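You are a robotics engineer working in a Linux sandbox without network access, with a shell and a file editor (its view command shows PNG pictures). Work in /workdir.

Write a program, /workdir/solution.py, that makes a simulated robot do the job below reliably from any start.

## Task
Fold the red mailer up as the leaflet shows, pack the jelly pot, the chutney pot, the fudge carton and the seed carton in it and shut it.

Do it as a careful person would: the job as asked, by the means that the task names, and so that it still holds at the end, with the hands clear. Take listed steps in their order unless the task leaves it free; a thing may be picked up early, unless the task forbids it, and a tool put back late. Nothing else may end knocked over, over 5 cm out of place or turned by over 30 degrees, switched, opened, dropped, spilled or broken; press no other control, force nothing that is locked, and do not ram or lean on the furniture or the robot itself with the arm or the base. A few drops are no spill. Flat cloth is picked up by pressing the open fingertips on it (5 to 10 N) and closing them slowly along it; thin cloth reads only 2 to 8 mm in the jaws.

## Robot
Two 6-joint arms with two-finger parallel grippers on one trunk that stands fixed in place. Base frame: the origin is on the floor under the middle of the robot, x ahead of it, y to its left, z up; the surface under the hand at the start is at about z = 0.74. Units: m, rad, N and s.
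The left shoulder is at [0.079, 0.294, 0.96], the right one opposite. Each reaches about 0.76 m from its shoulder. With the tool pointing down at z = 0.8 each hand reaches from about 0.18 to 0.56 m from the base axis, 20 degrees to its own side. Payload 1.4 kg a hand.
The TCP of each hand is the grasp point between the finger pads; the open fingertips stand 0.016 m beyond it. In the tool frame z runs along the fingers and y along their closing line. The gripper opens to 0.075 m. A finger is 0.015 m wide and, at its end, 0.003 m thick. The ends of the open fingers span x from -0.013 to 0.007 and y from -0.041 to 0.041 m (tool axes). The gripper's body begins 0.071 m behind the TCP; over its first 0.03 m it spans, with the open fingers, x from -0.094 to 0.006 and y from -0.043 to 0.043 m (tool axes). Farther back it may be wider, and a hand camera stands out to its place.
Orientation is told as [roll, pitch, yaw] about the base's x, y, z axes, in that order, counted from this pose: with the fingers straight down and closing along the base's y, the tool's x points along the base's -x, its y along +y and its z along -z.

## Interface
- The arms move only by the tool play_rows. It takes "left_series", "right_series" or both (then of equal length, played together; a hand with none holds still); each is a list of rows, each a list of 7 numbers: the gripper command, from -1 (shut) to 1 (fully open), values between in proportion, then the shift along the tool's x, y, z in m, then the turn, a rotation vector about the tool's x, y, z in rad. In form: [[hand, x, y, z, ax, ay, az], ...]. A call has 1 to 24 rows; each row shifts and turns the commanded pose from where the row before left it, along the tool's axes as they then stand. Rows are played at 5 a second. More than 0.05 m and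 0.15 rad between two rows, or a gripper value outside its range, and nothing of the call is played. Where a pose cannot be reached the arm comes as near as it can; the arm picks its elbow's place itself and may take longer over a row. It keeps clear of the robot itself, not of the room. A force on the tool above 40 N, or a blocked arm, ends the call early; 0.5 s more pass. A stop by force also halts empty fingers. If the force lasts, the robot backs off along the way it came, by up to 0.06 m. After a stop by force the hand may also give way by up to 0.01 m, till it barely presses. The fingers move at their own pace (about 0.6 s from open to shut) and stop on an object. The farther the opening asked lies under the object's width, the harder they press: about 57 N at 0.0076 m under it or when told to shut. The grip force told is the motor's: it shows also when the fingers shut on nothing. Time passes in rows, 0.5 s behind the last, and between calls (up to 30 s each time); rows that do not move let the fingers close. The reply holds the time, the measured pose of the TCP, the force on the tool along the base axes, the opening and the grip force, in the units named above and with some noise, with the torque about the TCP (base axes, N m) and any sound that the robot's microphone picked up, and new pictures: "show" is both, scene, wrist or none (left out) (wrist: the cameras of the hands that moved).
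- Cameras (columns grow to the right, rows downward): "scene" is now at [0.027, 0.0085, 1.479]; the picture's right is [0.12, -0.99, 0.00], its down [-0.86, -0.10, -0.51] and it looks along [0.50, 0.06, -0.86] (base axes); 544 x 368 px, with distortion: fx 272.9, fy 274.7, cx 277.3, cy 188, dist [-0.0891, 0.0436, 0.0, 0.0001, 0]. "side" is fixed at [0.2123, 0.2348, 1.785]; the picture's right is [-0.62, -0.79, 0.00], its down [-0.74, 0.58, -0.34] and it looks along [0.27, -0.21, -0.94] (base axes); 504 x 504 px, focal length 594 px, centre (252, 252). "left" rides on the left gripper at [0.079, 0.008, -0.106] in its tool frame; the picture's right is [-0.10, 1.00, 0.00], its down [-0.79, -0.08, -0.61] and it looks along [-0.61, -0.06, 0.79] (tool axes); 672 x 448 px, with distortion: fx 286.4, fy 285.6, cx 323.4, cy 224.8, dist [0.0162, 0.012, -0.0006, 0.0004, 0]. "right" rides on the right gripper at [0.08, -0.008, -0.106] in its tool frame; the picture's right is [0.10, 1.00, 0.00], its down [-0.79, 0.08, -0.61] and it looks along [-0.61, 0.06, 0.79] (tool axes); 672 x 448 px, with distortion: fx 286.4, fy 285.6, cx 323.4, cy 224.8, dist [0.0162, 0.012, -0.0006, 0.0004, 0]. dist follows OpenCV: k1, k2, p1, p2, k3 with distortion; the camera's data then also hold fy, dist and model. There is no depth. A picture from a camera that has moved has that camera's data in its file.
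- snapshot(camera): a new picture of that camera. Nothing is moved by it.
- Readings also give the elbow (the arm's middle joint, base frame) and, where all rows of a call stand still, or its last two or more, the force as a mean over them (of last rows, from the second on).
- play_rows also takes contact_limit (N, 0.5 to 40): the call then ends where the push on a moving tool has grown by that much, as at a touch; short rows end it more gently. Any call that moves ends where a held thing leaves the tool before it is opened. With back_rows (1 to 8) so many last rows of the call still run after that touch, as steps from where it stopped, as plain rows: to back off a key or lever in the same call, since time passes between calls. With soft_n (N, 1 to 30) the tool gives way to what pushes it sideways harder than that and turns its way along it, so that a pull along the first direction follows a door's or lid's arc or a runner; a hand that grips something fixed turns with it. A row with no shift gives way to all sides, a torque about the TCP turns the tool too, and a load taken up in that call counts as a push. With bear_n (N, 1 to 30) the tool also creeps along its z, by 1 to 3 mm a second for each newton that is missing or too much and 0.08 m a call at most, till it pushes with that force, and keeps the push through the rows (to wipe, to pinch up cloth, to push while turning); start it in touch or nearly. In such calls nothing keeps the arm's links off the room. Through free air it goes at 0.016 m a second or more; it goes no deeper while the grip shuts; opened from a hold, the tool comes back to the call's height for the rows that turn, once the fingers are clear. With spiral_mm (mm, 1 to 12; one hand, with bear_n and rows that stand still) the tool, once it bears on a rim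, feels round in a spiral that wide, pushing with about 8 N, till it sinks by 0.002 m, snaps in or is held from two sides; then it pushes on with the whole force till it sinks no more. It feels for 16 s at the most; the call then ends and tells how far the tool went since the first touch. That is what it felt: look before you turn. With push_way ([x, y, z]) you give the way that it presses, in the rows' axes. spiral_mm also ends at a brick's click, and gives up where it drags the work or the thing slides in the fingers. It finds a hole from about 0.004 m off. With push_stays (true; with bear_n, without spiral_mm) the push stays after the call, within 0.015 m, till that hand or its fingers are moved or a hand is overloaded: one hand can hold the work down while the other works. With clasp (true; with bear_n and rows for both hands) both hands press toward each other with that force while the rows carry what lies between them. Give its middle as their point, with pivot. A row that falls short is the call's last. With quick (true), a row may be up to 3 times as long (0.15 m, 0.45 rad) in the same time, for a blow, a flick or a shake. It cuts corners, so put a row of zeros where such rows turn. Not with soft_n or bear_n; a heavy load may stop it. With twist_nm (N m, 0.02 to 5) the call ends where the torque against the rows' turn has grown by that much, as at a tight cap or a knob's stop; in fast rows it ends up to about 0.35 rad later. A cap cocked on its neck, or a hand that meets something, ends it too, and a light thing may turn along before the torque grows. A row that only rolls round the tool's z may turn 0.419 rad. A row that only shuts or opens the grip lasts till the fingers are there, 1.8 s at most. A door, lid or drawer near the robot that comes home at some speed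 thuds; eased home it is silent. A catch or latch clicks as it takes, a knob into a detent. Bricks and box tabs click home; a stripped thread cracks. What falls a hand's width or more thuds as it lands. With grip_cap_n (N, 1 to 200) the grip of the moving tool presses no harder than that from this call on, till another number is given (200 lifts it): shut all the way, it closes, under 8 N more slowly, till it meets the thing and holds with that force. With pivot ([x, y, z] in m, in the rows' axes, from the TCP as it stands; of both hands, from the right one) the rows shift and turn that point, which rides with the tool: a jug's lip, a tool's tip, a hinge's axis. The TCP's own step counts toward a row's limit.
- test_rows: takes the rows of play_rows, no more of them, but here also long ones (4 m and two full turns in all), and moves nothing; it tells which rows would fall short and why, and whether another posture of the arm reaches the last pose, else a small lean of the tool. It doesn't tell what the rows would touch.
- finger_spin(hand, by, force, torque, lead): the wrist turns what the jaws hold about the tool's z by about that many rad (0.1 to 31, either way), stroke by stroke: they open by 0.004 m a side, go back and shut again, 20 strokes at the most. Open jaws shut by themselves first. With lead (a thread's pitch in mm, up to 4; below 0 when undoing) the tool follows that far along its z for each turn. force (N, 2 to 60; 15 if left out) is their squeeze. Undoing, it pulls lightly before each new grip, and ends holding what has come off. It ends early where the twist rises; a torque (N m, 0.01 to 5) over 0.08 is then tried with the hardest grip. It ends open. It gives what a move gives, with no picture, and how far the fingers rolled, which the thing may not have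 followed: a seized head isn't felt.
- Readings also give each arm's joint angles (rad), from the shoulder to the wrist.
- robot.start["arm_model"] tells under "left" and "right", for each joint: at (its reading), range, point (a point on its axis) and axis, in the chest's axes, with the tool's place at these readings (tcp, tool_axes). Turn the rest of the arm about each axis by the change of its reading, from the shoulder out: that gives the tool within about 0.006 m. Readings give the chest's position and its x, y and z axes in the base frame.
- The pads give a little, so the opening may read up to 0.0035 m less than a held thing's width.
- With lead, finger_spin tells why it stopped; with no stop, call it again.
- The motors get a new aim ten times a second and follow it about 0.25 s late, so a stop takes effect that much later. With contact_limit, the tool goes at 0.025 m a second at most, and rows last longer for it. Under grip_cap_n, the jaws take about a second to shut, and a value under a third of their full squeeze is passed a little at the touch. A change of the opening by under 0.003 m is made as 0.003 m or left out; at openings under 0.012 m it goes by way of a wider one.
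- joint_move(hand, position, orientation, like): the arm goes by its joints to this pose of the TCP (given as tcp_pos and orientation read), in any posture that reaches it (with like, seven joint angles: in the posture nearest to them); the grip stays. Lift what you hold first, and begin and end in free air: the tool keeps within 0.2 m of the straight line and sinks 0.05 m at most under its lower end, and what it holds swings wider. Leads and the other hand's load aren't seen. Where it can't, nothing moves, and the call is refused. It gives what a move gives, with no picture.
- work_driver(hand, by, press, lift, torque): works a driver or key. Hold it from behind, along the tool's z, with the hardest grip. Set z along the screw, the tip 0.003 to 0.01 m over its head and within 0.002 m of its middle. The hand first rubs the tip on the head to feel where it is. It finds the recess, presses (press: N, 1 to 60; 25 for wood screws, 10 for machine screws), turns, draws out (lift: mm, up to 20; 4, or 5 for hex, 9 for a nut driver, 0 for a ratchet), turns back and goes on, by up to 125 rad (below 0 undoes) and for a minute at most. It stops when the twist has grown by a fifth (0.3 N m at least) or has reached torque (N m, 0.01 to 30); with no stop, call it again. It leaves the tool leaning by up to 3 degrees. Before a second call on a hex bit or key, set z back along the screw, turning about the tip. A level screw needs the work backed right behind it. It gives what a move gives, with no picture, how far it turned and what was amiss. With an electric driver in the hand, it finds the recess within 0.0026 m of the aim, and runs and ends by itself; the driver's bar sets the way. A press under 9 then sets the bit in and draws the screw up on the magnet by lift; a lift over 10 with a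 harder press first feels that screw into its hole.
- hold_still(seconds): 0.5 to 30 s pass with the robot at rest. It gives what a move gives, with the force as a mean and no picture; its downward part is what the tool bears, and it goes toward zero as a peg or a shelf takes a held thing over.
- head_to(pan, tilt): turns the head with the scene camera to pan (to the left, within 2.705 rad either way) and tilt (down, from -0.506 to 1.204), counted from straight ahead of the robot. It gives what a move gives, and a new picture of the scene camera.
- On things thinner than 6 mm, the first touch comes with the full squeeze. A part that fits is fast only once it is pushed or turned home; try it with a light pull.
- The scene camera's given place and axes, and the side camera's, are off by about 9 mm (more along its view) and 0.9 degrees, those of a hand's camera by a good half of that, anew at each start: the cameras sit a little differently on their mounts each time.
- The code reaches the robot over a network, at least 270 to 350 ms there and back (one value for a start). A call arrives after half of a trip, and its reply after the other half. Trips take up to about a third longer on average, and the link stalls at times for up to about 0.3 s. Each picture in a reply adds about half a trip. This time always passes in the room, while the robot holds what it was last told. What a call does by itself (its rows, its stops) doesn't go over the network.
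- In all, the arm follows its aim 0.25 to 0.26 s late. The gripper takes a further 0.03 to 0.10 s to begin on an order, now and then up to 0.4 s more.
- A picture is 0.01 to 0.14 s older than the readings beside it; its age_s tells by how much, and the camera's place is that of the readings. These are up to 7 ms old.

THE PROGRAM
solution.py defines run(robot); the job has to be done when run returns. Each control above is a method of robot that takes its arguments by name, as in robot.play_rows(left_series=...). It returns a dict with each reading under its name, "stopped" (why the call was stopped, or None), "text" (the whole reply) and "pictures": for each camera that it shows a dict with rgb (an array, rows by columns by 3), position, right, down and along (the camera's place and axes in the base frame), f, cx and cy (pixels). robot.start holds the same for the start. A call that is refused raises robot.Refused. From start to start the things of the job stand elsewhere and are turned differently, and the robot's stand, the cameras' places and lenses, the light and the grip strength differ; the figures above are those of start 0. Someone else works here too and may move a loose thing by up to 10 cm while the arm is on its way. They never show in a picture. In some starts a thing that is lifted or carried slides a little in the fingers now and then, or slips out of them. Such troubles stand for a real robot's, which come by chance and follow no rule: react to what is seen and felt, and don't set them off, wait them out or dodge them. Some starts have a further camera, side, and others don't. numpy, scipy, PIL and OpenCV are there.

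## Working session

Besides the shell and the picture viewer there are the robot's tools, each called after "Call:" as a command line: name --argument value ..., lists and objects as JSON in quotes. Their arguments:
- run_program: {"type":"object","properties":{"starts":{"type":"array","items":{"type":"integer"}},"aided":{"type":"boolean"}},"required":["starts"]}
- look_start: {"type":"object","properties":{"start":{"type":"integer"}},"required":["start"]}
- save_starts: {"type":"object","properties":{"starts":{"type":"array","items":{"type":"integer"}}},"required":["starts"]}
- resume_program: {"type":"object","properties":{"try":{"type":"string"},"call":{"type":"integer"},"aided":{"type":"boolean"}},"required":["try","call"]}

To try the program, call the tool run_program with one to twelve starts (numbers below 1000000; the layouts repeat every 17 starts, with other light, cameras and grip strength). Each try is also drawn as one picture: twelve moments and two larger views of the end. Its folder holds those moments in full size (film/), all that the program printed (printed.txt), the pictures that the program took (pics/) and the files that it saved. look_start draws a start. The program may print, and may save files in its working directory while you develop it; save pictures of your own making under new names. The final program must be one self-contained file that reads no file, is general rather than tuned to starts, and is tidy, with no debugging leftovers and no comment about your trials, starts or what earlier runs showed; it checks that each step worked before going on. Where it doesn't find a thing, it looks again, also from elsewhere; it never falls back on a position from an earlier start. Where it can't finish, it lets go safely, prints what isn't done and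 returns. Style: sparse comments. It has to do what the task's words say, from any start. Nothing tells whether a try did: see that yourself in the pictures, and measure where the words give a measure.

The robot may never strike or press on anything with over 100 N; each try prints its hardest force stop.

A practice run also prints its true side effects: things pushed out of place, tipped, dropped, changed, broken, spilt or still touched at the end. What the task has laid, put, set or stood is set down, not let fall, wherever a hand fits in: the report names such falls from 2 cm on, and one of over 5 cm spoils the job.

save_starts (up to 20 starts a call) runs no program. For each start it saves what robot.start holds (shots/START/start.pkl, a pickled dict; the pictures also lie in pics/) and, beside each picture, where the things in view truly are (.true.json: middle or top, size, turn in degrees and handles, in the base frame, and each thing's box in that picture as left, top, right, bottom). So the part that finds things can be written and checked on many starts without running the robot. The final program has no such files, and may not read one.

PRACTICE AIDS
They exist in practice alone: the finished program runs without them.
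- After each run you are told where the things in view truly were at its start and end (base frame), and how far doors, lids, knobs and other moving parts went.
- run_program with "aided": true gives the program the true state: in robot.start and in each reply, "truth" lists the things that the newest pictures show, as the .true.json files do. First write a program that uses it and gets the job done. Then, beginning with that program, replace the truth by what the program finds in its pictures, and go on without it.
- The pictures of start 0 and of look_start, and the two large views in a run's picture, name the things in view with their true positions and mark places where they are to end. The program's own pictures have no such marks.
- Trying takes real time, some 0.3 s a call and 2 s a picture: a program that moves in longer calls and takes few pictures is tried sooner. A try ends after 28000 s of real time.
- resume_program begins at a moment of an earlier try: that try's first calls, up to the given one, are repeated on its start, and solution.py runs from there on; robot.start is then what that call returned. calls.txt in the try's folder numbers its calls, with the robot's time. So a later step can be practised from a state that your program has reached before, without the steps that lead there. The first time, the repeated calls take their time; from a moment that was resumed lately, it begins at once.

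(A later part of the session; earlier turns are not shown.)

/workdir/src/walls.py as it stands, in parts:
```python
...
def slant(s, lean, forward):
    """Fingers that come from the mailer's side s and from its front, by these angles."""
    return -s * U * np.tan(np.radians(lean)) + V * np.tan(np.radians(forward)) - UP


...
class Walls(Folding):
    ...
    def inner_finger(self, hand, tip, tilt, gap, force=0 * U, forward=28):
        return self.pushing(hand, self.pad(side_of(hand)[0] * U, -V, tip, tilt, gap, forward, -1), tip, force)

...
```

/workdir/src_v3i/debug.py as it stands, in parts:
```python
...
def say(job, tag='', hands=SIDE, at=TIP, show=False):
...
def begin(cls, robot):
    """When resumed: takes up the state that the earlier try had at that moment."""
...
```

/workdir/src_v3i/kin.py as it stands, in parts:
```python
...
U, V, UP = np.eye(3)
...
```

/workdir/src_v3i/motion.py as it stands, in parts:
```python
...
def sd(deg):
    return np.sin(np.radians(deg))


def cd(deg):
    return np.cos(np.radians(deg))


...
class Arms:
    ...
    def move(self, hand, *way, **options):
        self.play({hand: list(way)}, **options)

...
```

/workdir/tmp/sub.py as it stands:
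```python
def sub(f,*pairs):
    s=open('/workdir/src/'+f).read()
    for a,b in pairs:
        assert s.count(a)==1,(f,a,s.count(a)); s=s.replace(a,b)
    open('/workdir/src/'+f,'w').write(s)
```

```bash
cd /workdir && cat src/walls.py && cat exp/z1.py && cat exp/y4.py
```

```text
def side_of(hand):
    """With the lid away from the robot: the sign of u on this hand's side, and that side's letter."""
    return (-1, 'L') if hand == 'left' else (1, 'R')


def slant(s, lean, forward):
    """Fingers that come from the mailer's side s and from its front, by these angles."""
    return -s * U * np.tan(np.radians(lean)) + V * np.tan(np.radians(forward)) - UP


def from_behind(stroke, angle):
    """A stroke from the last of its stages on that is well short of a flap at this angle."""
    return stroke[max(0, sum(stage[0] < angle - 32 and angle > 30 for stage in stroke) - 1):]


# A stroke at an ear: its angle, and the slant of the fingers there.
BACK_EAR_OUT = ((-25, 48, 0), (5, 48, 0), (30, 48, 10), (60, 48, 25), (80, 48, 40), (95, 48, 45))
BACK_EAR_IN = ((20, 45, 35), (45, 40, 32), (70, 35, 28), (90, 30, 28), (112, 25, 28), (133, 20, 28), (152, 20, 28))
FRONT_EAR = ((-45, 30, 15), (-20, 30, 15), (0, 30, 15), (22, 30, 12), (45, 30, 8), (68, 28, 5), (90, 25, 3), (112, 22, 0), (133, 20, 0), (152, 20, 0))
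# The stroke at an inner wall: its bend, the hand's tilt, opening and push, and how far toward the lid it pushes.
ROLL = ((22, 42, .055, 3, .016), (45, 40, .06, 3, .019), (68, 35, .06, 3, .015), (90, 30, .058, 3, .008), (112, 18, .049, 4, .001), (135, 6, .04, 6, -.002))

HOME = vec(.405, 0, TABLE)


class Walls(Folding):
    """Turns the ears in and rolls the side walls over them, with the lid away from the robot."""

    def pinch(self, hand, part, tip, along, camera, force=6, gap=.045):
        """Takes hold of an upright part from above and presses the mailer down by it."""
        if self.holds.get(OTHER[hand]) in ('front', 'ear'):
            self.aside(OTHER[hand])
        self.approach(hand, lambda: (*self.pose(tip + UP * .05, along, camera), gap))
        a, at = self.arms, self.pose(tip, along, camera)
        a.move(hand, self.pose(tip + UP * .045, along, camera))
        a.settle(hand)
        a.move(hand, at, step=.02)
        self.holds[hand] = part
        a.move(hand, *[(*at, g) for g in (.012, .012, 0, 0, 0)], self.finger(hand, tip, along, camera, -UP * force))
        say(self, 'pinch', [hand])  #D
        self.check_hold(hand)

    def check_hold(self, hand):
        if not .0008 < self.arms.opening(hand) < .013:
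            raise Mishap(f'the {hand} hand has no hold')

    def hold_front(self, hand):
        s, _ = side_of(hand)
        if self.holds.get(hand) != 'front':
            u, z, lean, gap = (.048, .04, 45, .03) if self.packed else (.055, .027, 33, .045)
            self.pinch(hand, 'front', vec(s * u, -.0605, z), slant(s, lean, 0), s * U, 6.5, gap)
            self.look()

    def hold_ear(self, hand):
        """Takes a back ear and stands the back wall upright by it; a leaning wall's ear would block the side wall."""
        s, letter = side_of(hand)

        def grip(back):
            tip, _ = self.on_panel('bear' + letter, (s * .136, .087, CARD / 2), back=back, **{'bear' + letter: 90})
            return tip, rx(back - 90) @ slant(s, 0, 49), -V

        if self.holds.get(hand) != 'ear':
            self.turn_in(hand, 'bear')
            self.aside(OTHER[hand])
            self.pinch(hand, 'ear', *grip(min(self.box.ang['back'], 82)), force=0)
            self.arms.move(hand, self.finger(hand, *grip(89.3), -UP * 9.5), step=.01, turn=.06)
            say(self, 'ear held', [hand])  #D
            self.look(dict(back=88))
        if self.box.ang['back'] + self.box.ang['lid'] > 84:
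            self.lean_lid(OTHER[hand])

    def hold_side(self, hand):
        if self.holds.get(hand) != 'side':
            self.pinch(hand, 'side', vec(side_of(hand)[0] * .0995, -.01, .032), slant(0, 0, 28), -V, force=8)
            self.look()

    def turn(self):
        """Takes the mailer by its front wall and turns its lid away from the robot."""
        a, hand = self.arms, 'left' if cd(self.box.yaw) > 0 else 'right'
        s, _ = side_of(hand)
        tip, turn, way = vec(0, -.061, .027), (slant(s, 18, 0), s * U), []
        self.aside()
        self.pinch(hand, 'front', tip, *turn, force=0)
        m = self.box
        for f in np.linspace(0, 1, 9):
            self.box = m.moved(*(HOME - m.o)[:2] * f ** 3, f * wrap(-90 - m.yaw, 180))
            way.append(self.pose(tip + UP * .002, *turn))
        try:
            a.move(hand, *way, self.pose(tip, *turn), turn=.08)
        finally:
            closing = a.pose(hand)[1] @ way[0][1].T
            yaw = m.yaw + np.degrees(np.arctan2(closing[1, 0], closing[0, 0]))
            self.box = Mailer((*(a.point(hand) - rz(yaw) @ tip)[:2], TABLE), yaw, m.ang)
        say(self, 'turned', [hand])  #D
        self.aside()

    def face_robot(self, within=.02, **angles):
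        self.until(lambda: np.linalg.norm((self.box.o - HOME)[:2] * (1, .6)) < within and abs(wrap(self.box.yaw + 90, 180)) < 400 * within,
                   self.turn, 'the mailer does not come into place', angles)

    def keep_in_place(self, within=.03):
        if not self.holds:
            self.face_robot(within)

    def ear(self, hand, name, camera, stroke, seconds):
        a, (s, _), t = self.arms, side_of(hand), 1 if name[0] == 'b' else -1
        self.keep_in_place()
        self.hold_front(OTHER[hand])
        stages = [(angle, slant(s, lean, forward), camera) for angle, lean, forward in from_behind(stroke, self.box.ang[name])]

        def beside(stage, r, z):
            return self.at_flap(hand, name, (s * (.1 + r), t * (.059 + z)), *stage)

        self.travel(hand, beside(stages[0], .08, .05))
        a.move(hand, beside(stages[0], .075, .025), beside(stages[0], .035, .025))
        a.settle(hand)
        self.bend(hand, name, (s * .135, t * .084), 1.7, stages[1:], seconds)
        last = next(stage for stage in stages if stage[0] > stages[-1][0] / 2 - 22)
        p, R, _ = beside(last, .075, .06)
        a.move(hand, beside(last, .06, .035), (p, R), (p + self.box.R @ vec(s * .035, 0, .01), R), step=.02)

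    def turn_in(self, hand, ear):
        s, letter = side_of(hand)
        strokes = dict(bear=[(36, -V, BACK_EAR_OUT, 2), (76, s * U, BACK_EAR_IN, 5)], fear=[(76, s * U, FRONT_EAR, 5)])
        for least, camera, stroke, seconds in strokes[ear]:
            self.fold(ear + letter, least, lambda: self.ear(hand, ear + letter, camera, stroke, seconds), {ear + letter: .57 * stroke[-1][0]})

    def ears(self):
        self.known['front'] = 88
        self.face_robot(back=77, fearL=-14, fearR=-14)
        for hand in ('right', 'left'):
            self.turn_in(hand, 'bear')
            self.turn_in(hand, 'fear')

    def lean_lid(self, hand):
        """Leans the lid back, out of the way of the side flaps. It pushes near the held ear, or the mailer would swing."""
        a, (s, _), yaw = self.arms, side_of(hand), self.box.yaw

        def at(angle, r=.152):
            u = -s * min(.068, .085 + angle / 300)
            return self.finger(hand, vec(u, .0575 + r * sd(angle), .06 + r * cd(angle)), slant(s, 54, 17), s * U - V / 4)

        self.travel(hand, at(-25, .165))
        a.move(hand, *[at(x) for x in (-12, -5, 8, 23, 38)], step=.02)
        self.wait(3)
        say(self, 'leant')  #D
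        a.move(hand, at(20), at(0), at(-25, .165), step=.025)
        self.look(dict(lid=-14))
        swing = abs(wrap(self.box.yaw - yaw, 180))
        if swing > 12:
            self.box.ang['bear' + side_of(OTHER[hand])[1]] = 90 - .57 * swing
            raise Mishap('the mailer has swung round')
        if self.box.ang['back'] + self.box.ang['lid'] > 87:
            raise Mishap('the lid does not lean back')

    def tipped(self, pose, out, angle):
        """A holding hand's pose with the mailer's side `out` raised by that angle."""
        m = self.box
        turn, pivot = rotv(m.R @ np.cross(out, UP) * np.radians(angle)), m.world(-out * .16)
        return pivot + turn @ (pose[0] - pivot) + UP * .004, turn @ pose[1]

    def bent(self, letter):
        return max(0, self.box.ang['top' + letter] + self.box.ang['inner' + letter])

    def inner_finger(self, hand, tip, tilt, gap, force=0 * U, forward=28):
        return self.pushing(hand, self.pad(side_of(hand)[0] * U, -V, tip, tilt, gap, forward, -1), tip, force)

    def raise_side(self, hand):
        """Stands a side flap up. The holding hand tips the mailer a little, so that a finger gets under the flap."""
        a, holder, (s, letter) = self.arms, OTHER[hand], side_of(hand)
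        out, bent = s * U, self.bent(letter)

        def low(u, z=.011):
            return self.inner_finger(hand, out * u + UP * z, 48, 0, forward=10)

        self.travel(hand, low(.25, .04))
        a.move(hand, low(.245))
        a.settle(hand)
        if self.box.ang['outer' + letter] < 18:
            down, level = a.aim[holder], a.pose(holder)
            a.move(holder, level, *[self.tipped(level, out, 5.5)] * 2, step=.01)
            say(self, 'tipped')  #D
            try:
                a.move(hand, low(.205), step=.012)
            finally:
                a.move(holder, level, down, step=.01)
            say(self, 'down')  #D
            self.look({'outer' + letter: 7})
        a.move(hand, *[self.inner_finger(hand, behind(out, .103, .1 - bent / 4000, x * (1 + bent / 270), .005), 48 - x / 20, x / 90 * .04,
                                         1.3 * (UP * cd(x) - out * sd(x)), 10 + x / 5) for x in range(15, 91, 15)], step=.012)
        self.look({'outer' + letter: 85, **({} if bent > 15 else {'top' + letter: 8, 'inner' + letter: 7})})
        say(self, 'upright', [hand])  #D

    def raise_side_again(self, hand):
        """Stands up a side wall that has sprung open."""
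        s, letter = side_of(hand)

        def at(angle, r=.05, force=0.):
            tip = behind(s * U, .103, r, angle, .003)
            return self.pushing(hand, self.pad(s * U, -V, tip, min(55, 69 - .45 * angle), OPEN, 10 + angle / 5), tip, force * (UP * cd(angle) - s * U * sd(angle)))

        start = min(self.box.ang['outer' + letter], 50) - 10
        p, R, gap = at(start)
        self.travel(hand, (p - R[:, 2] * .07, R, gap))
        self.arms.move(hand, *[at(start + f * (90 - start), force=3.5 * f) for f in np.linspace(0, 1, 5)], step=.012)
        self.look({'outer' + letter: 90})
        say(self, 'upright', [hand])  #D

    def roll_side(self, hand):
        """Rolls the inner wall over with one finger, squeezes it against the outer wall and strokes it down. True if the two met."""
        a, (s, letter) = self.arms, side_of(hand)
        out, bent = s * U, self.bent(letter)

        def rolled(bend, tilt, gap, push, v):
            tip = (out * (.103 - .0068 * sd(bend / 2) - .038 * sd(bend) + .003 * cd(bend)) + V * v
                   + UP * (.0597 + .0068 * cd(bend / 2) + .038 * cd(bend) + .003 * sd(bend)))
            return self.inner_finger(hand, tip, tilt, gap, -push * UP * sd(bend) - out * max(push * cd(bend), 3.5 * (bent > 50)))

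        def astride(z, tilt, gap, force=0 * U):
            tip = out * .1045 + UP * z
            return self.pushing(hand, self.pad(out, -V, tip, tilt, gap, 28), tip, force)

        a.move(hand, *[rolled(*stage) for stage in ROLL if stage[0] > min(bent - 25, 80)], step=.008)
        say(self, 'rolled', [hand])  #D
        for down in (3, 6, 9):
            a.move(hand, astride(.024, 0, .032, -UP * down), *[astride(.016, 0, .028, -UP * down)] * 2, step=.006)
            say(self, 'deep', [hand])  #D
            u, _, z = self.box.local(a.point(hand))
            if z < .018 and s * u < .11:
                break
        else:
            raise Mishap('the inner wall does not go down')
        self.holds[hand], clicks = 'side', a.clicks
        squeeze = [astride(.014, tilt, gap) for tilt, gap in ((0, .028), (4, .022), (9, .016), (9, .011), (4, 0), (0, 0))]
        for _ in range(3):
            for pose in squeeze:
                a.move(hand, pose, pose, grip_cap_n=200)
                say(self, f'squeeze {pose[2]}', [hand])  #D
            p, R = a.pose(hand)
            with suppress(Mishap):
                a.move(hand, *[(*loaded(hand, p, R, p, self.box.R @ unit(slant(0, 0, 18)) * 22), 0)] * 3, step=.008, grip_cap_n=10)
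            self.wait(2)
            say(self, 'dragged', [hand])  #D
            if a.clicks > clicks or not .005 < a.opening(hand) < .012:
                break
            squeeze = [(*a.pose(hand), gap) for gap in (0, .014)] + [astride(.022, 0, gap) for gap in (.014, .014, 0, 0)]
        squeezed = .005 < a.opening(hand) < .012
        self.let_go(hand, .075)
        return squeezed

    def seat(self, hand):
        """Presses the tabs home. True if the wall's top bore the push."""
        s, _ = side_of(hand)
        self.press(hand, vec(s * .0915, -.008, .0625), slant(s, 5, 8), s * U, force=21)
        self.wait(1)
        say(self, 'seated', [hand])  #D
        height = self.box.local(self.arms.point(hand))[2]
        self.let_go(hand, .1 - height)
        return height > .05

    def side_wall(self, hand, hold):
        a, (_, letter) = self.arms, side_of(hand)
        clicks, presses, names = a.clicks, [], [panel + letter for panel in ('outer', 'top', 'inner')]
        shut, sprung = dict(zip(names, (90, 82, 98))), dict(zip(names, (58, 38, 66)))

        def stands():
            return a.clicks > clicks or (names[1] in self.known and self.box.ang[names[0]] > 74)

        def locked():
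            return stands() and (sum(presses) > 1 or a.clicks > clicks and (any(presses) or len(presses) > 1))

        def roll():
            self.keep_in_place()
            hold(OTHER[hand])
            if not stands():
                if names[1] in self.known:
                    del self.known[names[1]], self.known[names[2]]
                    self.look(sprung)
                lift, least = (self.raise_side, 48) if self.bent(letter) < 60 else (self.raise_side_again, 72)
                lift(hand)
                if self.box.ang[names[0]] < least or abs(self.box.local(a.point(hand))[0]) > .143:
                    raise Mishap('the side flap has not come up')
                squeezed = self.roll_side(hand)
                self.look(shut, sprung)
                if squeezed and self.box.ang[names[0]] > 74:
                    self.known.update(zip(names[1:], (86, 94)))
                say(self, 'let go', [hand])  #D
            if stands():
                self.box.ang.update(shut)
                presses.append(self.seat(hand))

        self.until(locked, roll, 'a side wall does not lock', shut, sprung, tries=7)
        self.known.update(zip(names, (89.6, 86, 94)), **dict.fromkeys(('front', 'back', 'fear' + letter, 'bear' + letter), 89.4))

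    def side_walls(self):
        self.side_wall('left', self.hold_ear)
        self.side_wall('right', self.hold_side)


class T(Truthful, Closing): pass
FALLBACK = False
def run(robot):
    j = begin(T, robot); hand = 'left'; a = j.arms; out = -U
    def rolled(bend, tilt, gap, push, v):
        tip = (out * (.103 - .0068 * sd(bend / 2) - .038 * sd(bend) + .003 * cd(bend)) + V * v
               + UP * (.0597 + .0068 * cd(bend / 2) + .038 * cd(bend) + .003 * sd(bend)))
        return j.inner_finger(hand, tip, tilt, gap, -push * UP * sd(bend) - out * max(0, push * cd(bend)))
    S = ((22, 42, .04, 3, 0), (45, 40, .05, 3, 0), (68, 35, .058, 3, 0), (90, 30, .058, 3, 0), (112, 18, .049, 4, 0), (135, 6, .04, 6, 0))
    for part, step in ((S[:1], .0025), (S[1:3], .008), (S[3:], .008)):
        a.move(hand, *[rolled(*x) for x in part], step=step)
        say(j, f'b{part[-1][0]}', show=True)


class T(Truthful, Closing): pass
UPTO = 'sideR'
FALLBACK = False
def run(robot):
    j = begin(T, robot); L, R = 'left', 'right'
    def cal(): j.calibrate(); j.robot.set_gauge(j.box)
    stages(j, [('cal', cal), ('room', j.make_room), ('drag', j.drag), ('ends', j.end_walls), ('ears', j.ears),
               ('sideL', lambda: j.side_wall(L, j.hold_ear)), ('sideR', lambda: j.side_wall(R, j.hold_side)),
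               ('pack', j.pack_all), ('flaps', j.fold_lid_flaps), ('shut', j.shut_lid), ('end', lambda: 0)], UPTO)
```

```bash
cd /workdir && cat src/debug.py && cat mk2.sh mkfinal.sh && cat > exp/z2.py <<'EOF'


class T(Truthful, Closing): pass
FALLBACK = False
def run(robot):
    j = begin(T, robot); hand = 'left'; a = j.arms; out = -U
    def rolled(bend, tilt, gap, push, v, fw):
        tip = (out * (.103 - .0068 * sd(bend / 2) - .038 * sd(bend) + .003 * cd(bend)) + V * v
               + UP * (.0597 + .0068 * cd(bend / 2) + .038 * cd(bend) + .003 * sd(bend)))
        return j.inner_finger(hand, tip, tilt, gap, -push * UP * sd(bend) - out * max(0, push * cd(bend)), fw)
    S = ((22, 42, .055, 3, .008, 32), (45, 40, .06, 3, .01, 38), (68, 35, .06, 3, .008, 42), (90, 30, .058, 3, .003, 42), (112, 18, .049, 4, 0, 40), (135, 6, .04, 6, -.002, 35))
    for part, step in ((S[:3], .008), (S[3:5], .008), (S[5:], .008)):
        a.move(hand, *[rolled(*x) for x in part], step=step)
        say(j, f'b{part[-1][0]}', [hand], show=True)
EOF
./mk2.sh exp/z2.py
```

```text
import time, pickle, os, traceback, glob
np.set_printoptions(precision=3, suppress=True, linewidth=200)
STD = ('t:', 'left_', 'right_', 'chest', 'head', 'left joints', 'right joints', 'stops so far')
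TRUE_NAME = {'front': 'front wall', 'back': 'back wall', 'lid': 'lid', 'tuck': 'tuck flap'}
for _n, _s in (('R', 'right'), ('L', 'left')):
    for _a, _b in (('fear', 'front ear'), ('bear', 'back ear'), ('outer', 'outer wall'), ('top', 'wall top'), ('inner', 'inner wall'), ('wing', 'lid wing')):
        TRUE_NAME[_a + _n] = _s + ' ' + _b
_print, AGAIN, SPY = print, [], []


def print(*a, show=False):
    """Details go to log.txt; only headlines to the reply."""
    with open('log.txt', 'a') as f: _print(*a, file=f)
    if show: _print(*a)
    if str(a[0]).startswith('Trying'): AGAIN.append(SPY[0].n)


def _plain(v):
    if isinstance(v, (Mailer, Table)): return (type(v).__name__, v.__dict__)
    return v


class Spy:
    """Wraps the robot: logs replies and keeps the truth."""
    def __init__(s, robot):
        s._r = robot; s.start = robot.start; s.Refused = robot.Refused; s.T = {}; s.n = 0; s.t = 0; s.job = None; s.told = {}; s.gauge = (np.eye(3), np.zeros(3), 0); s.fresh = set(); s.wrong = []
        s.note(robot.start, 'start'); SPY.append(s)
    def note(s, r, name):
        for t in r.get('truth') or []: s.T[t['name']] = t; s.fresh.add(t['name'])
        s.t = r.get('t', s.t)
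        r = dict(r); r['text'] = r.get('text', '')[:400] if r.get('stopped') else ''; r.pop('arm_model', None)
        with open('log.pkl', 'ab') as f: pickle.dump(dict(n=s.n, call=name, r=r), f)
        if s.job: s.keep()
    def keep(s, **more):
        a = s.job.arms; keep = {k: _plain(v) for k, v in s.job.__dict__.items() if k not in ('robot', 'arms')}
        d = dict(t=s.t, n=s.n, arms=(a.aim, a.sent, a.lead, a.gap), trail=a.trail, clicks=a.clicks, T=s.T, job=keep, off=OFF, gauge=s.gauge, **more)
        with open('state.pkl', 'ab') as f: pickle.dump(d, f)
        if 'mark' in more:
            with open(f"mark_{s.t:.1f}.pkl", 'wb') as f: pickle.dump({**d, 'tcp': [a.now[h + '_tcp_pos'] for h in SIDE]}, f)
    def __getattr__(s, name):
        f = getattr(s._r, name)
        def g(**kw):
            r = f(**kw); s.n += 1; s.note(r, name)
            if name in ('play_rows', 'hold_still'):
                extra = [l[:150] for l in r['text'].split('\n') if l and not l.startswith(STD)]
                if extra: print(f'  >>#{s.n}', extra)
            return r
        return g
    def ang(s):
        return {k: s.T['red mailer ' + v]['now'] for k, v in TRUE_NAME.items() if 'red mailer ' + v in s.T}
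    def true(s, p): return s.gauge[0] @ np.asarray(p, float) + s.gauge[1]
    def mailer(s):
        t = s.T['red mailer']; yaw = t['yaw'] + s.gauge[2]; tilt = t['tilt'] if t['tilt'] > 6 else 0
        o = s.true(vec(*t['centre'][:2], TABLE)) - rz(yaw) @ V * .059 * (1 - cd(tilt))
        return Mailer(o, yaw, {**s.ang(), 'base': tilt})
    def set_gauge(s, m):
        if 'red mailer' in s.T:
            t = s.T['red mailer']; d = wrap(m.yaw - t['yaw'], 180); s.gauge = (rz(d), m.o - rz(d) @ vec(*t['centre'][:2], TABLE), d)
    def angles(s):
        new = {k: a for k, a in s.ang().items() if abs(a - s.told.get(k, 0)) > 1.4}; s.told.update(new)
        return ' '.join(f"{k}={a:.0f}" for k, a in new.items())


def say(job, tag='', hands=SIDE, at=TIP, show=False):
    s, a, m = job.robot, job.arms, job.box
    o = f'#{s.n} {tag} '
    for h in hands:
        o += f"{h[0]}{np.round(m.local(a.point(h, at)) * 1e3).astype(int)} F{np.round(m.R.T @ a.push(h), 1)} g{a.opening(h) * 1e3:.0f} "
    if 'red mailer' in s.T:
        t = s.T['red mailer']
        o += f"| M{np.round(m.local(s.true(t['centre'])) * 1e3).astype(int)} y{wrap(t['yaw'] + s.gauge[2] - m.yaw, 180):.0f} t{t['tilt']} | {s.angles()}"
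    print(o, show=show)


def begin(cls, robot):
    """When resumed: takes up the state that the earlier try had at that moment."""
    j = cls(Spy(robot)); j.robot.job = j; t = robot.start['t']
    if t > .3:
        names = [f for dt in (0, .1, -.1) for pat in ('marks/*', 'runs/*/mark') for f in sorted(glob.glob(f'/workdir/{pat}_{t + dt:.1f}.pkl'))[::-1]]
        ds = [pickle.load(open(f, 'rb')) for f in names]
        d = next(d for d in ds if np.abs(np.array(d['tcp']) - [robot.start[h + '_tcp_pos'] for h in SIDE]).max() < .002)
        j.arms.trail, j.arms.clicks = d['trail'], d['clicks']
        j.arms.aim, j.arms.sent, j.arms.lead, j.arms.gap = d['arms']; j.robot.T = {**d['T'], **j.robot.T}; j.robot.gauge = d['gauge']; j.robot.n = d['n']; j.resumed = d['mark']
        for c in OFF: OFF[c][:] = d['off'][c]
        for k, v in d['job'].items():
            if isinstance(v, tuple) and v and isinstance(v[0], str) and v[0] in ('Mailer', 'Table'):
                o = object.__new__(globals()[v[0]]); o.__dict__.update(v[1]); v = o
            if k != 'resumed': setattr(j, k, v)
        if d.get('synthetic'):
            j.arms = Arms(j.robot); j.box = j.robot.mailer()
        j.robot.angles()
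    return j


def stages(j, steps, upto=None):
    """Runs (name, function) steps, from the resumed one on; marks a moment to resume at before each."""
    names = [n for n, _ in steps]; t0 = time.time(); heads = []
    try:
        for name, f in steps[names.index(j.resumed) if getattr(j, 'resumed', None) else 0:]:
            j.wait(.5); j.robot.keep(mark=name); heads.append(f'{name}@{j.robot.n}'); print('==', heads[-1])
            f()
            if name == upto: break
    except Exception as e:
        print(traceback.format_exc()); heads.append(f'FAILED #{j.robot.n} {e!r}')
    print(' '.join(heads), f'| again {AGAIN} wrong {j.robot.wrong} t {j.robot.t:.0f} real {time.time() - t0:.0f}', ' '.join(f'{k}={a:.0f}' for k, a in j.robot.ang().items() if abs(a) > 2), show=True)


class Truthful:
    """Runs the tracker, logs its errors and, with FALLBACK, replaces what is badly wrong by the truth."""
    def look(s, *guesses):
        prior = s.box; r = s.robot; r.fresh = set(); t0 = time.process_time()
        super().look(*guesses)
        free, *others = guesses or [{}]
        if 'red mailer' not in r.T:
            r.keep(look=free, others=others, truth=_plain(s.box), prior=_plain(prior), fresh=set())
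            print(f"  look#{r.n} share {s.box.share:.2f}", s.box.o[:2], f'{s.box.yaw:.1f}', ' '.join(f'{k}={a:.0f}' for k, a in s.box.ang.items() if abs(a - prior.ang[k]) > 3)); return
        T, m = r.mailer(), s.box
        fresh = {k for k, v in TRUE_NAME.items() if 'red mailer ' + v in r.fresh} | {'base'}
        r.keep(look=free, others=others, truth=_plain(T), prior=_plain(prior), fresh=fresh)
        d, y = T.local(m.o) * 1e3, wrap(m.yaw - T.yaw, 180)
        bad = {k: m.ang[k] - T.ang[k] for k in fresh if abs(m.ang[k] - T.ang[k]) > 6}
        wrong = [k for k, e in bad.items() if abs(e) > 16 and k[:3] not in ('top', 'inn')]; lost = np.abs(d).max() > 7 or abs(y) > 4
        print(f"  look#{r.n} d[{d[0]:.0f} {d[1]:.0f}] y{y:.1f} sh{m.share:.2f} {time.process_time() - t0:.0f}s", ' '.join(f'{k}={T.ang[k]:.0f}{e:+.0f}' for k, e in bad.items()), 'WRONG' * bool(wrong or lost))
        if wrong or lost:
            r.wrong.append(r.n)
            if FALLBACK: s.box = Mailer(*((T.o, T.yaw) if lost else (m.o, m.yaw)), {**m.ang, **{k: T.ang[k] for k in (fresh if lost else bad)}})
FALLBACK = True
#!/bin/bash
cd /workdir/src; cat kin.py model.py track.py scene.py motion.py plan.py job.py goods.py drag.py fold.py walls.py pack.py lid.py debug.py ../"$1" > ../solution.py; cd ..; python3 -m py_compile solution.py
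#!/bin/bash
cd /workdir/src; cat kin.py model.py track.py scene.py motion.py plan.py job.py goods.py drag.py fold.py walls.py pack.py lid.py main.py | grep -v '  #D$' > ../solution.py; cd ..; python3 -m py_compile solution.py
```

Call:
resume_program --try "084_start239" --call 469 --aided true

```text
start 239: the program ran to its end; ended at 873 s after 3 calls; force stops 0; side effects: gift mailer right back ear is still touched; gift mailer left inner is still touched; picture: runs/090_start239/film.png
truly, at the start (base frame, m): red mailer middle [0.372, 0.095, 0.741], turned -82.0 degrees; jelly pot middle [0.335, 0.402, 0.756], turned 21.0 degrees; red mailer inside top [0.375, 0.096, 0.743], turned -82.0 degrees; chutney pot middle [0.583, 0.347, 0.756], turned 109.0 degrees; fudge carton middle [0.352, -0.206, 0.75], turned -67.0 degrees; seed carton middle [0.467, -0.273, 0.749], turned -97.0 degrees; red mailer right front ear middle [0.304, -0.042, 0.741], turned to -0.0 degrees (shut 90.0, open 0.0); red mailer left wall top middle [0.348, 0.258, 0.741], turned to 0.0 degrees (shut 90.0, open 0.0); red mailer left outer wall middle [0.352, 0.226, 0.741], turned to -0.0 degrees (shut 90.0, open 0.0); red mailer right outer wall middle [0.391, -0.036, 0.741], turned to -0.0 degrees (shut 90.0, open 0.0); red mailer left front ear middle [0.267, 0.207, 0.741], turned to -0.0 degrees (shut 90.0, open 0.0); red mailer left inner wall middle [0.343, 0.29, 0.741], turned to 0.0 degrees (shut 90.0, open 0.0); red mailer front wall middle [0.285, 0.082, 0.741], turned to 0.0 degrees (shut 90.0, open 0.0); red mailer right wall top middle [0.395, -0.068, 0.741], turned to 0.0 degrees (shut 90.0, open 0.0); red mailer right inner wall middle [0.4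, -0.099, 0.741], turned to 0.0 degrees (shut 90.0, open 0.0); red mailer left back ear middle [0.439, 0.232, 0.741], turned to 0.0 degrees (shut 90.0, open 0.0)
truly, at the end (base frame, m): red mailer middle [0.392, -0.021, 0.742], turned -80.0 degrees; jelly pot middle [0.398, 0.457, 0.756], turned 26.0 degrees; red mailer inside top [0.396, -0.02, 0.743], turned -80.0 degrees; chutney pot middle [0.498, 0.503, 0.756], turned 125.0 degrees; fudge carton middle [0.521, -0.447, 0.75], turned -18.0 degrees; seed carton middle [0.398, -0.448, 0.749], turned 156.0 degrees; red mailer left back ear middle [0.408, 0.083, 0.77], turned to 89.5 degrees (shut 90.0, open 0.0); red mailer right back ear middle [0.441, -0.109, 0.769], turned to 100.2 degrees (shut 90.0, open 0.0); red mailer left wall top middle [0.375, 0.078, 0.799], turned to 98.7 degrees (shut 90.0, open 0.0); red mailer left inner wall middle [0.379, 0.055, 0.778], turned to 37.4 degrees (shut 90.0, open 0.0); red mailer left outer wall middle [0.374, 0.081, 0.771], turned to 89.5 degrees (shut 90.0, open 0.0); red mailer right front ear middle [0.374, -0.121, 0.77], turned to 99.5 degrees (shut 90.0, open 0.0); red mailer right outer wall middle [0.414, -0.151, 0.742], turned to 0.8 degrees (shut 90.0, open 0.0); red mailer left front ear middle [0.342, 0.071, 0.77], turned to 92.5 degrees (shut 90.0, open 0.0); red mailer right wall top middle [0.42, -0.183, 0.742], turned to 0.8 degrees (shut 90.0, open 0.0); red mailer left lid wing middle [0.447, 0.104, 0.856], turned to 0.2 degrees (shut 90.0, open 0.0)
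truly, parts that move: red mailer right front ear turns from 90 (shut) to 0 (open) degrees: -0 at the start, -0 to 99.5 on the way, 99.5 at the end; red mailer left wall top turns from 90 (shut) to 0 (open) degrees: 0 at the start, 0 to 98.8 on the way, 98.7 at the end; red mailer left outer wall turns from 90 (shut) to 0 (open) degrees: -0 at the start, -0 to 90.4 on the way, 89.5 at the end; red mailer right outer wall turns from 90 (shut) to 0 (open) degrees: -0 at the start, -0 to 0.8 on the way, 0.8 at the end; red mailer left front ear turns from 90 (shut) to 0 (open) degrees: -0 at the start, -0 to 99.2 on the way, 92.5 at the end; red mailer left inner wall turns from 90 (shut) to 0 (open) degrees: 0 at the start, 0 to 37.4 on the way, 37.4 at the end; red mailer front wall turns from 90 (shut) to 0 (open) degrees: 0 at the start, 0 to 0 on the way, 0 at the end; red mailer right wall top turns from 90 (shut) to 0 (open) degrees: 0 at the start, 0 to 0.8 on the way, 0.8 at the end
#470 b68 l[-87   7  66] F[ 0.8  0.4 -3.9] g61 | M[ 13 -15   2] y11 t0 | bearR=100 outerL=90 topL=52 innerL=13
#471 b112 l[-81   0  45] F[-1.7 -1.6 -2. ] g49 | M[ 13 -15   2] y11 t0 | topL=96
#472 b135 l[-84  -1  36] F[-1.6 -1.8 -1.5] g40 | M[ 13 -15   2] y11 t0 | fearL=93 topL=99 innerL=37
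```

Call:
resume_program --try "073_start231" --call 442 --aided true

```text
start 231: the program ran to its end; ended at 854 s after 3 calls; force stops 0; side effects: gift mailer right back ear is still touched; gift mailer left inner is still touched; gift mailer right front ear is still touched; picture: runs/091_start231/film.png
truly, at the start (base frame, m): red mailer middle [0.437, -0.013, 0.741], turned 50.0 degrees; jelly pot middle [0.406, 0.418, 0.756], turned 8.0 degrees; red mailer inside top [0.434, -0.01, 0.743], turned 50.0 degrees; chutney pot middle [0.604, 0.245, 0.756], turned -125.0 degrees; fudge carton middle [0.552, -0.2, 0.75], turned -102.0 degrees; seed carton middle [0.404, -0.371, 0.749], turned 85.0 degrees; red mailer lid middle [0.303, 0.099, 0.741], turned to -0.0 degrees (shut 90.0, open 0.0); red mailer left front ear middle [0.423, -0.165, 0.741], turned to -0.0 degrees (shut 90.0, open 0.0); red mailer left wall top middle [0.331, -0.14, 0.741], turned to 0.0 degrees (shut 90.0, open 0.0); red mailer left inner wall middle [0.311, -0.164, 0.741], turned to 0.0 degrees (shut 90.0, open 0.0); red mailer tuck flap middle [0.239, 0.152, 0.741], turned to -0.0 degrees (shut 90.0, open 0.0); red mailer left outer wall middle [0.352, -0.115, 0.741], turned to -0.0 degrees (shut 90.0, open 0.0); red mailer right lid wing middle [0.375, 0.187, 0.741], turned to 0.0 degrees (shut 90.0, open 0.0); red mailer back wall middle [0.369, 0.044, 0.741], turned to -0.0 degrees (shut 90.0, open 0.0); red mailer right back ear middle [0.451, 0.139, 0.741], turned to 0.0 degrees (shut 90.0, open 0.0); red mailer left lid wing middle [0.229, 0.013, 0.741], turned to 0.0 degrees (shut 90.0, open 0.0)
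truly, at the end (base frame, m): red mailer middle [0.409, -0.01, 0.741], turned -89.0 degrees; jelly pot middle [0.406, 0.418, 0.756], turned 8.0 degrees; red mailer inside top [0.413, -0.01, 0.743], turned -89.0 degrees; chutney pot middle [0.507, 0.473, 0.756], turned -98.0 degrees; fudge carton middle [0.528, -0.454, 0.75], turned 160.0 degrees; seed carton middle [0.404, -0.454, 0.749], turned -25.0 degrees; red mailer left inner wall middle [0.407, 0.066, 0.779], turned to 34.4 degrees (shut 90.0, open 0.0); red mailer left wall top middle [0.407, 0.09, 0.799], turned to 98.8 degrees (shut 90.0, open 0.0); red mailer left outer wall middle [0.407, 0.094, 0.771], turned to 90.1 degrees (shut 90.0, open 0.0); red mailer right back ear middle [0.445, -0.108, 0.77], turned to 92.4 degrees (shut 90.0, open 0.0); red mailer left front ear middle [0.373, 0.088, 0.77], turned to 93.6 degrees (shut 90.0, open 0.0); red mailer right front ear middle [0.378, -0.106, 0.77], turned to 99.3 degrees (shut 90.0, open 0.0); red mailer left back ear middle [0.44, 0.091, 0.77], turned to 90.6 degrees (shut 90.0, open 0.0); red mailer right outer wall middle [0.413, -0.142, 0.742], turned to 0.9 degrees (shut 90.0, open 0.0); red mailer right wall top middle [0.414, -0.174, 0.742], turned to 1.0 degrees (shut 90.0, open 0.0); red mailer front wall middle [0.349, -0.011, 0.77], turned to 88.1 degrees (shut 90.0, open 0.0)
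truly, parts that move: red mailer lid turns from 90 (shut) to 0 (open) degrees: -0 at the start, -0 to -0 on the way, -0 at the end; red mailer left front ear turns from 90 (shut) to 0 (open) degrees: -0 at the start, -0 to 98.4 on the way, 93.6 at the end; red mailer left wall top turns from 90 (shut) to 0 (open) degrees: 0 at the start, 0 to 98.8 on the way, 98.8 at the end; red mailer left inner wall turns from 90 (shut) to 0 (open) degrees: 0 at the start, 0 to 34.4 on the way, 34.4 at the end; red mailer tuck flap turns from 90 (shut) to 0 (open) degrees: -0 at the start, -0 to -0 on the way, -0 at the end; red mailer left outer wall turns from 90 (shut) to 0 (open) degrees: -0 at the start, -0 to 90.4 on the way, 90.1 at the end; red mailer right lid wing turns from 90 (shut) to 0 (open) degrees: 0 at the start, 0 to 0 on the way, 0 at the end; red mailer back wall turns from 90 (shut) to 0 (open) degrees: -0 at the start, -0 to -0 on the way, -0 at the end
#443 b68 l[-89   2  61] F[ 1.6  2.  -4.2] g60 | M[ 2 -1  1] y1 t0 | outerL=90 topL=62 innerL=13
#444 b112 l[-84  -3  43] F[-0.2  1.  -4.6] g49 | M[ 2 -1  1] y1 t0 | topL=96 innerL=14
#445 b135 l[-86  -4  34] F[-1.  -0.1 -2.9] g40 | M[ 2 -1  1] y1 t0 | fearL=94 topL=99 innerL=34
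```

```bash
cd /workdir && python3 - <<'EOF'
exec(open('/workdir/tmp/sub.py').read())
sub('walls.py',
("""# The stroke at an inner wall: its bend, the hand's tilt, opening and push, and how far toward the lid it pushes.
ROLL = ((22, 42, .055, 3, .016), (45, 40, .06, 3, .019), (68, 35, .06, 3, .015), (90, 30, .058, 3, .008), (112, 18, .049, 4, .001), (135, 6, .04, 6, -.002))
""",
"""# The stroke at an inner wall: its bend, where along it the finger pushes, how hard, and the hand's tilt, opening and slant.
ROLL = ((22, .008, 3, 42, .055, 32), (45, .01, 3, 40, .06, 38), (68, .008, 3, 35, .06, 42),
        (90, .003, 3, 30, .058, 42), (112, 0, 4, 18, .049, 40), (135, -.002, 6, 6, .04, 35))
"""),
("def rolled(bend, tilt, gap, push, v):", "def rolled(bend, v, push, tilt, gap, forward):"),
("-push * UP * sd(bend) - out * max(push * cd(bend), 3.5 * (bent > 50)))", "-push * UP * sd(bend) - out * max(push * cd(bend), 3.5 * (bent > 50)), forward)"),
)
EOF
sed -i "s/^UPTO = .*/UPTO = None/" exp/y4.py; ./mkfinal.sh && python3 tmp/undef.py; wc solution.py; cat src/main.py; cat src/lid.py
```

```text
unused globals ['run']
unused methods []
unknown self attrs []
  2064  13483 100527 solution.py


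def run(robot):
    job = Closing(robot)
    steps = [('find the mailer', job.calibrate), ('move the goods out of the way', job.make_room),
             ('bring the blank into place', job.drag), ('raise the front and back walls', job.end_walls),
             ('turn the ears in', job.ears), ('fold the side walls', job.side_walls), ('pack the goods', job.pack_all),
             ('fold the wings and the tuck flap', job.fold_lid_flaps), ('shut the lid', job.shut_lid)]
    for k, (_, step) in enumerate(steps):
        try:
            step()
        except Exception as trouble:
            with suppress(Exception):
                job.withdraw()
            print(f'Stopped: {trouble}. Not done: ' + '; '.join(what for what, _ in steps[k:]) + '.')
            return
    print('The mailer is folded, packed and shut.')


def coming(s, azimuth, tilt):
    """Fingers and camera of a hand that comes from the mailer's side s (azimuth 0) or from its front (90)."""
    out = s * U * cd(azimuth) - V * sd(azimuth)
    return leaning(out, tilt), out


# A stroke at a wing: its angle, and the azimuth that the fingers come from.
WING = ((-24, -12), (0, -14), (25, -9), (50, 4), (75, 20), (100, 37), (125, 52), (152, 66))


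class Closing(Packing):
    def tuck_grip(self, hand, lid=0, tuck=0, out=0., down=0):
        s, _ = side_of(hand)
        along = vec(-s * sd(38), -cd(38), 0)
        tip, _ = self.on_panel('tuck', (s * .028, .256, CARD / 2), lid=lid, tuck=tuck)
        along = rx(90 + max(lid + tuck, 4 * (lid < 0))) @ along
        return self.pushing(hand, self.pose(tip - along * out, along, s * U), tip, vec(0, sd(lid) * .8, -1) * down)

    def hold_tuck(self, hand):
        """Takes the lid by its tuck flap and holds it upright."""
        a = self.arms

        def grip(out=0.):
            return self.tuck_grip(hand, self.box.ang['lid'], self.box.ang['tuck'], out)

        if self.holds.get(hand) == 'tuck':
            return
        if self.holds.get(OTHER[hand]) == 'tuck':
            self.aside(OTHER[hand])
            self.look(dict(lid=-10))
        self.approach(hand, lambda: (*grip(.05), .05))
        a.move(hand, grip(.047))
        a.settle(hand)
        a.move(hand, grip(), step=.02)
        self.holds[hand] = 'tuck'
        a.move(hand, *[(*grip(), gap) for gap in (.012, .012, 0, 0, 0)], self.tuck_grip(hand, down=5), step=.02)
        self.look(dict(lid=0, tuck=0))
        say(self, 'tuck held', [hand])  #D
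        self.check_hold(hand)

    def wing(self, hand):
        a, (s, letter) = self.arms, side_of(hand)
        name = 'wing' + letter
        self.keep_in_place(.011)
        self.hold_tuck(OTHER[hand])
        askew = max(0, 1.5 * s * wrap(self.box.yaw + 90, 180))
        stages = [(angle, *coming(s, azimuth + askew, 50)) for angle, azimuth in from_behind(WING, self.box.ang[name])]

        def beside(stage, r):
            return self.at_flap(hand, name, (s * (.092 + r), .183), *stage)

        self.travel(hand, beside(stages[0], .066))
        a.move(hand, beside(stages[0], .037))
        a.settle(hand)
        felt = self.bend(hand, name, (s * .129, .183), 3.2, stages[1:], 5)
        if np.mean([felt.get(angle, 0) for angle in (75, 100, 125)]) > 1.5:
            self.known[name] = 94
        a.move(hand, beside((55, *coming(s, 8, 50)), .05), beside((50, *coming(s, 5, 50)), .1), step=.02)

    def turn_tuck(self, hand='right'):
        """Turns the held tuck flap over; the lid leans back to add to what the wrist can turn."""
        a = self.arms
        self.keep_in_place(.015)
        self.hold_tuck(hand)
        self.hold_front(OTHER[hand])
        for lid, tuck in ((0, 30), (-8, 65), (-22, 97), (-35, 112), (-45, 124)):
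            a.move(hand, self.tuck_grip(hand, lid, tuck, down=2))
            say(self, f'turn {lid} {tuck}', [hand])  #D
        self.wait(6)
        a.move(hand, *[self.tuck_grip(hand, lid, tuck, down=1) for lid, tuck in ((-30, 105), (-10, 84), (3, 74))])
        say(self, 'back', [hand])  #D
        self.let_go(hand, .05)

    def fork(self, hand, lid, tuck, gap, inward=0., closing=0., up=0., r=.035):
        """The open hand with its front fingertip on the tuck flap and its rear one behind the lid."""
        s, pitch = side_of(hand)[0], rx(max(0, lid - 30))
        tip = self.on_panel('tuck', (s * .02, .232 + r, -.001), tuck=tuck, lid=lid)[0] + UP * up
        pose = self.pose(tip + pitch @ V * gap / 2, pitch @ slant(s, 35, 0), s * U)
        return self.pushing(hand, (*pose, gap), tip, rx(lid) @ vec(0, -closing, -inward))

    def in_fork(self, hand):
        """The angles of the lid and the tuck flap, as the fingertips that lie on them tell them."""
        a = self.arms
        front, rear = sorted((self.box.local(a.point(hand, TIP + (.005, y * a.opening(hand), 0))) for y in (-.5, .5)), key=lambda p: p[1])

        def angle(tip, hinge, **angles):
            _, v, z = tip - self.on_panel('lid', (0, hinge, CARD / 2), **angles)[0]
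            return np.degrees(np.arctan2(-v, z) + CARD / 2 / np.hypot(v, z))

        lid = angle(rear, .1172)
        tuck = (angle(front, .232, lid=lid) - lid) % 360
        say(self, f'fork {lid:.0f} {tuck:.0f} {np.round(front * 1e3)}', [hand])  #D
        if a.opening(hand) > a.gap[hand] + .006:
            raise Mishap('the tuck flap has sprung out of the fingers')
        return lid, tuck

    def wedge(self, hand):
        """Bends the tuck flap well over and wedges it and the lid between the fingers."""
        a = self.arms

        def over(up):
            return self.fork(hand, self.box.ang['lid'], self.box.ang['tuck'], .055, up=up, r=.04)

        self.approach(hand, lambda: over(.04))
        a.move(hand, over(.012))
        a.settle(hand)
        a.move(hand, over(0), step=.01)
        for lid, *stage in ((0, 85, .053, 2.5), (0, 100, .053, 4.5), (0, 100, .035, 4.5), (0, 114, .035, 6.5), (15, 114, .035, 6, 1), (30, 114, .035, 5, 2)):
            a.move(hand, *[self.fork(hand, max(lid, self.box.ang['lid']), *stage)] * 2, step=.01)
            self.in_fork(hand)  #D

    def swing_lid(self, hand):
        """Swings the wedged lid down till the tuck flap is behind the front wall."""
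        a, m, (start, tuck), closing = self.arms, self.box, self.in_fork(hand), 2.
        (p, R), tip, hinge = a.pose(hand), a.point(hand), m.world(self.on_panel('lid', (0, .1172, CARD / 2))[0])
        if not 105 < tuck < 150:
            raise Mishap('the tuck flap is not wedged')
        for lid in np.linspace(start, 72, 6)[[1, 2, 3, 4, 5, 5]]:
            turn = m.R @ rx(lid - start) @ m.R.T
            goal = hinge + turn @ (tip - hinge)
            a.move(hand, *[self.pushing(hand, (hinge + turn @ (p - hinge), turn @ R), m.local(goal), rx(lid) @ vec(0, -closing, -2))] * 2, step=.01)
            closing = np.clip(closing - .8 * a.lacking(hand, goal) @ m.R @ rx(lid) @ V, 0, 4.5)
            self.in_fork(hand)  #D
        if self.in_fork(hand)[0] < 64:
            raise Mishap('the lid does not come down')

    def on_lid(self, hand, z, force=0., u=.05):
        s, _ = side_of(hand)
        return self.finger(hand, vec(s * u, -.02, z), *coming(s, 15, 45), -UP * force)

    def shut(self, hand='right'):
        a, other = self.arms, OTHER[hand]
        self.keep_in_place()
        self.travel(other, self.on_lid(other, .13, u=.17))
        self.wedge(hand)
        self.swing_lid(hand)
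        a.move(other, self.on_lid(other, .115), self.on_lid(other, .08, 3), step=.015)
        say(self, 'over')  #D
        p, R = a.pose(hand)
        a.move(hand, (p - R[:, 2] * .005, R, .04), (p - R[:, 2] * .08, R), step=.012)
        a.trail[hand] = []
        say(self, 'out')  #D
        for z, f in ((.07, 4), (.061, 5), (.061, 10)):
            a.move(other, *[self.on_lid(other, z, f)] * 2, step=.01)
            say(self, f'press {f}', [other])  #D
        self.wait(4)
        a.move(other, self.on_lid(other, .065), self.on_lid(other, .12), self.on_lid(other, .13, u=.17), step=.02)
        a.trail[other] = []
        self.aside(hand)

    def fold_lid_flaps(self):
        for hand in ('right', 'left'):
            name = 'wing' + side_of(hand)[1]
            self.fold(name, 84, lambda: self.wing(hand), {name: 92})
        self.fold('tuck', 60, self.turn_tuck, dict(lid=0, tuck=68))

    def shut_lid(self):
        self.until(lambda: self.box.ang['lid'] > 84, self.shut, 'the lid does not stay shut',
                   dict(lid=90, tuck=90), dict(lid=53, tuck=60), dict(lid=20, tuck=70), dict(lid=60, tuck=0))
        self.aside()
```

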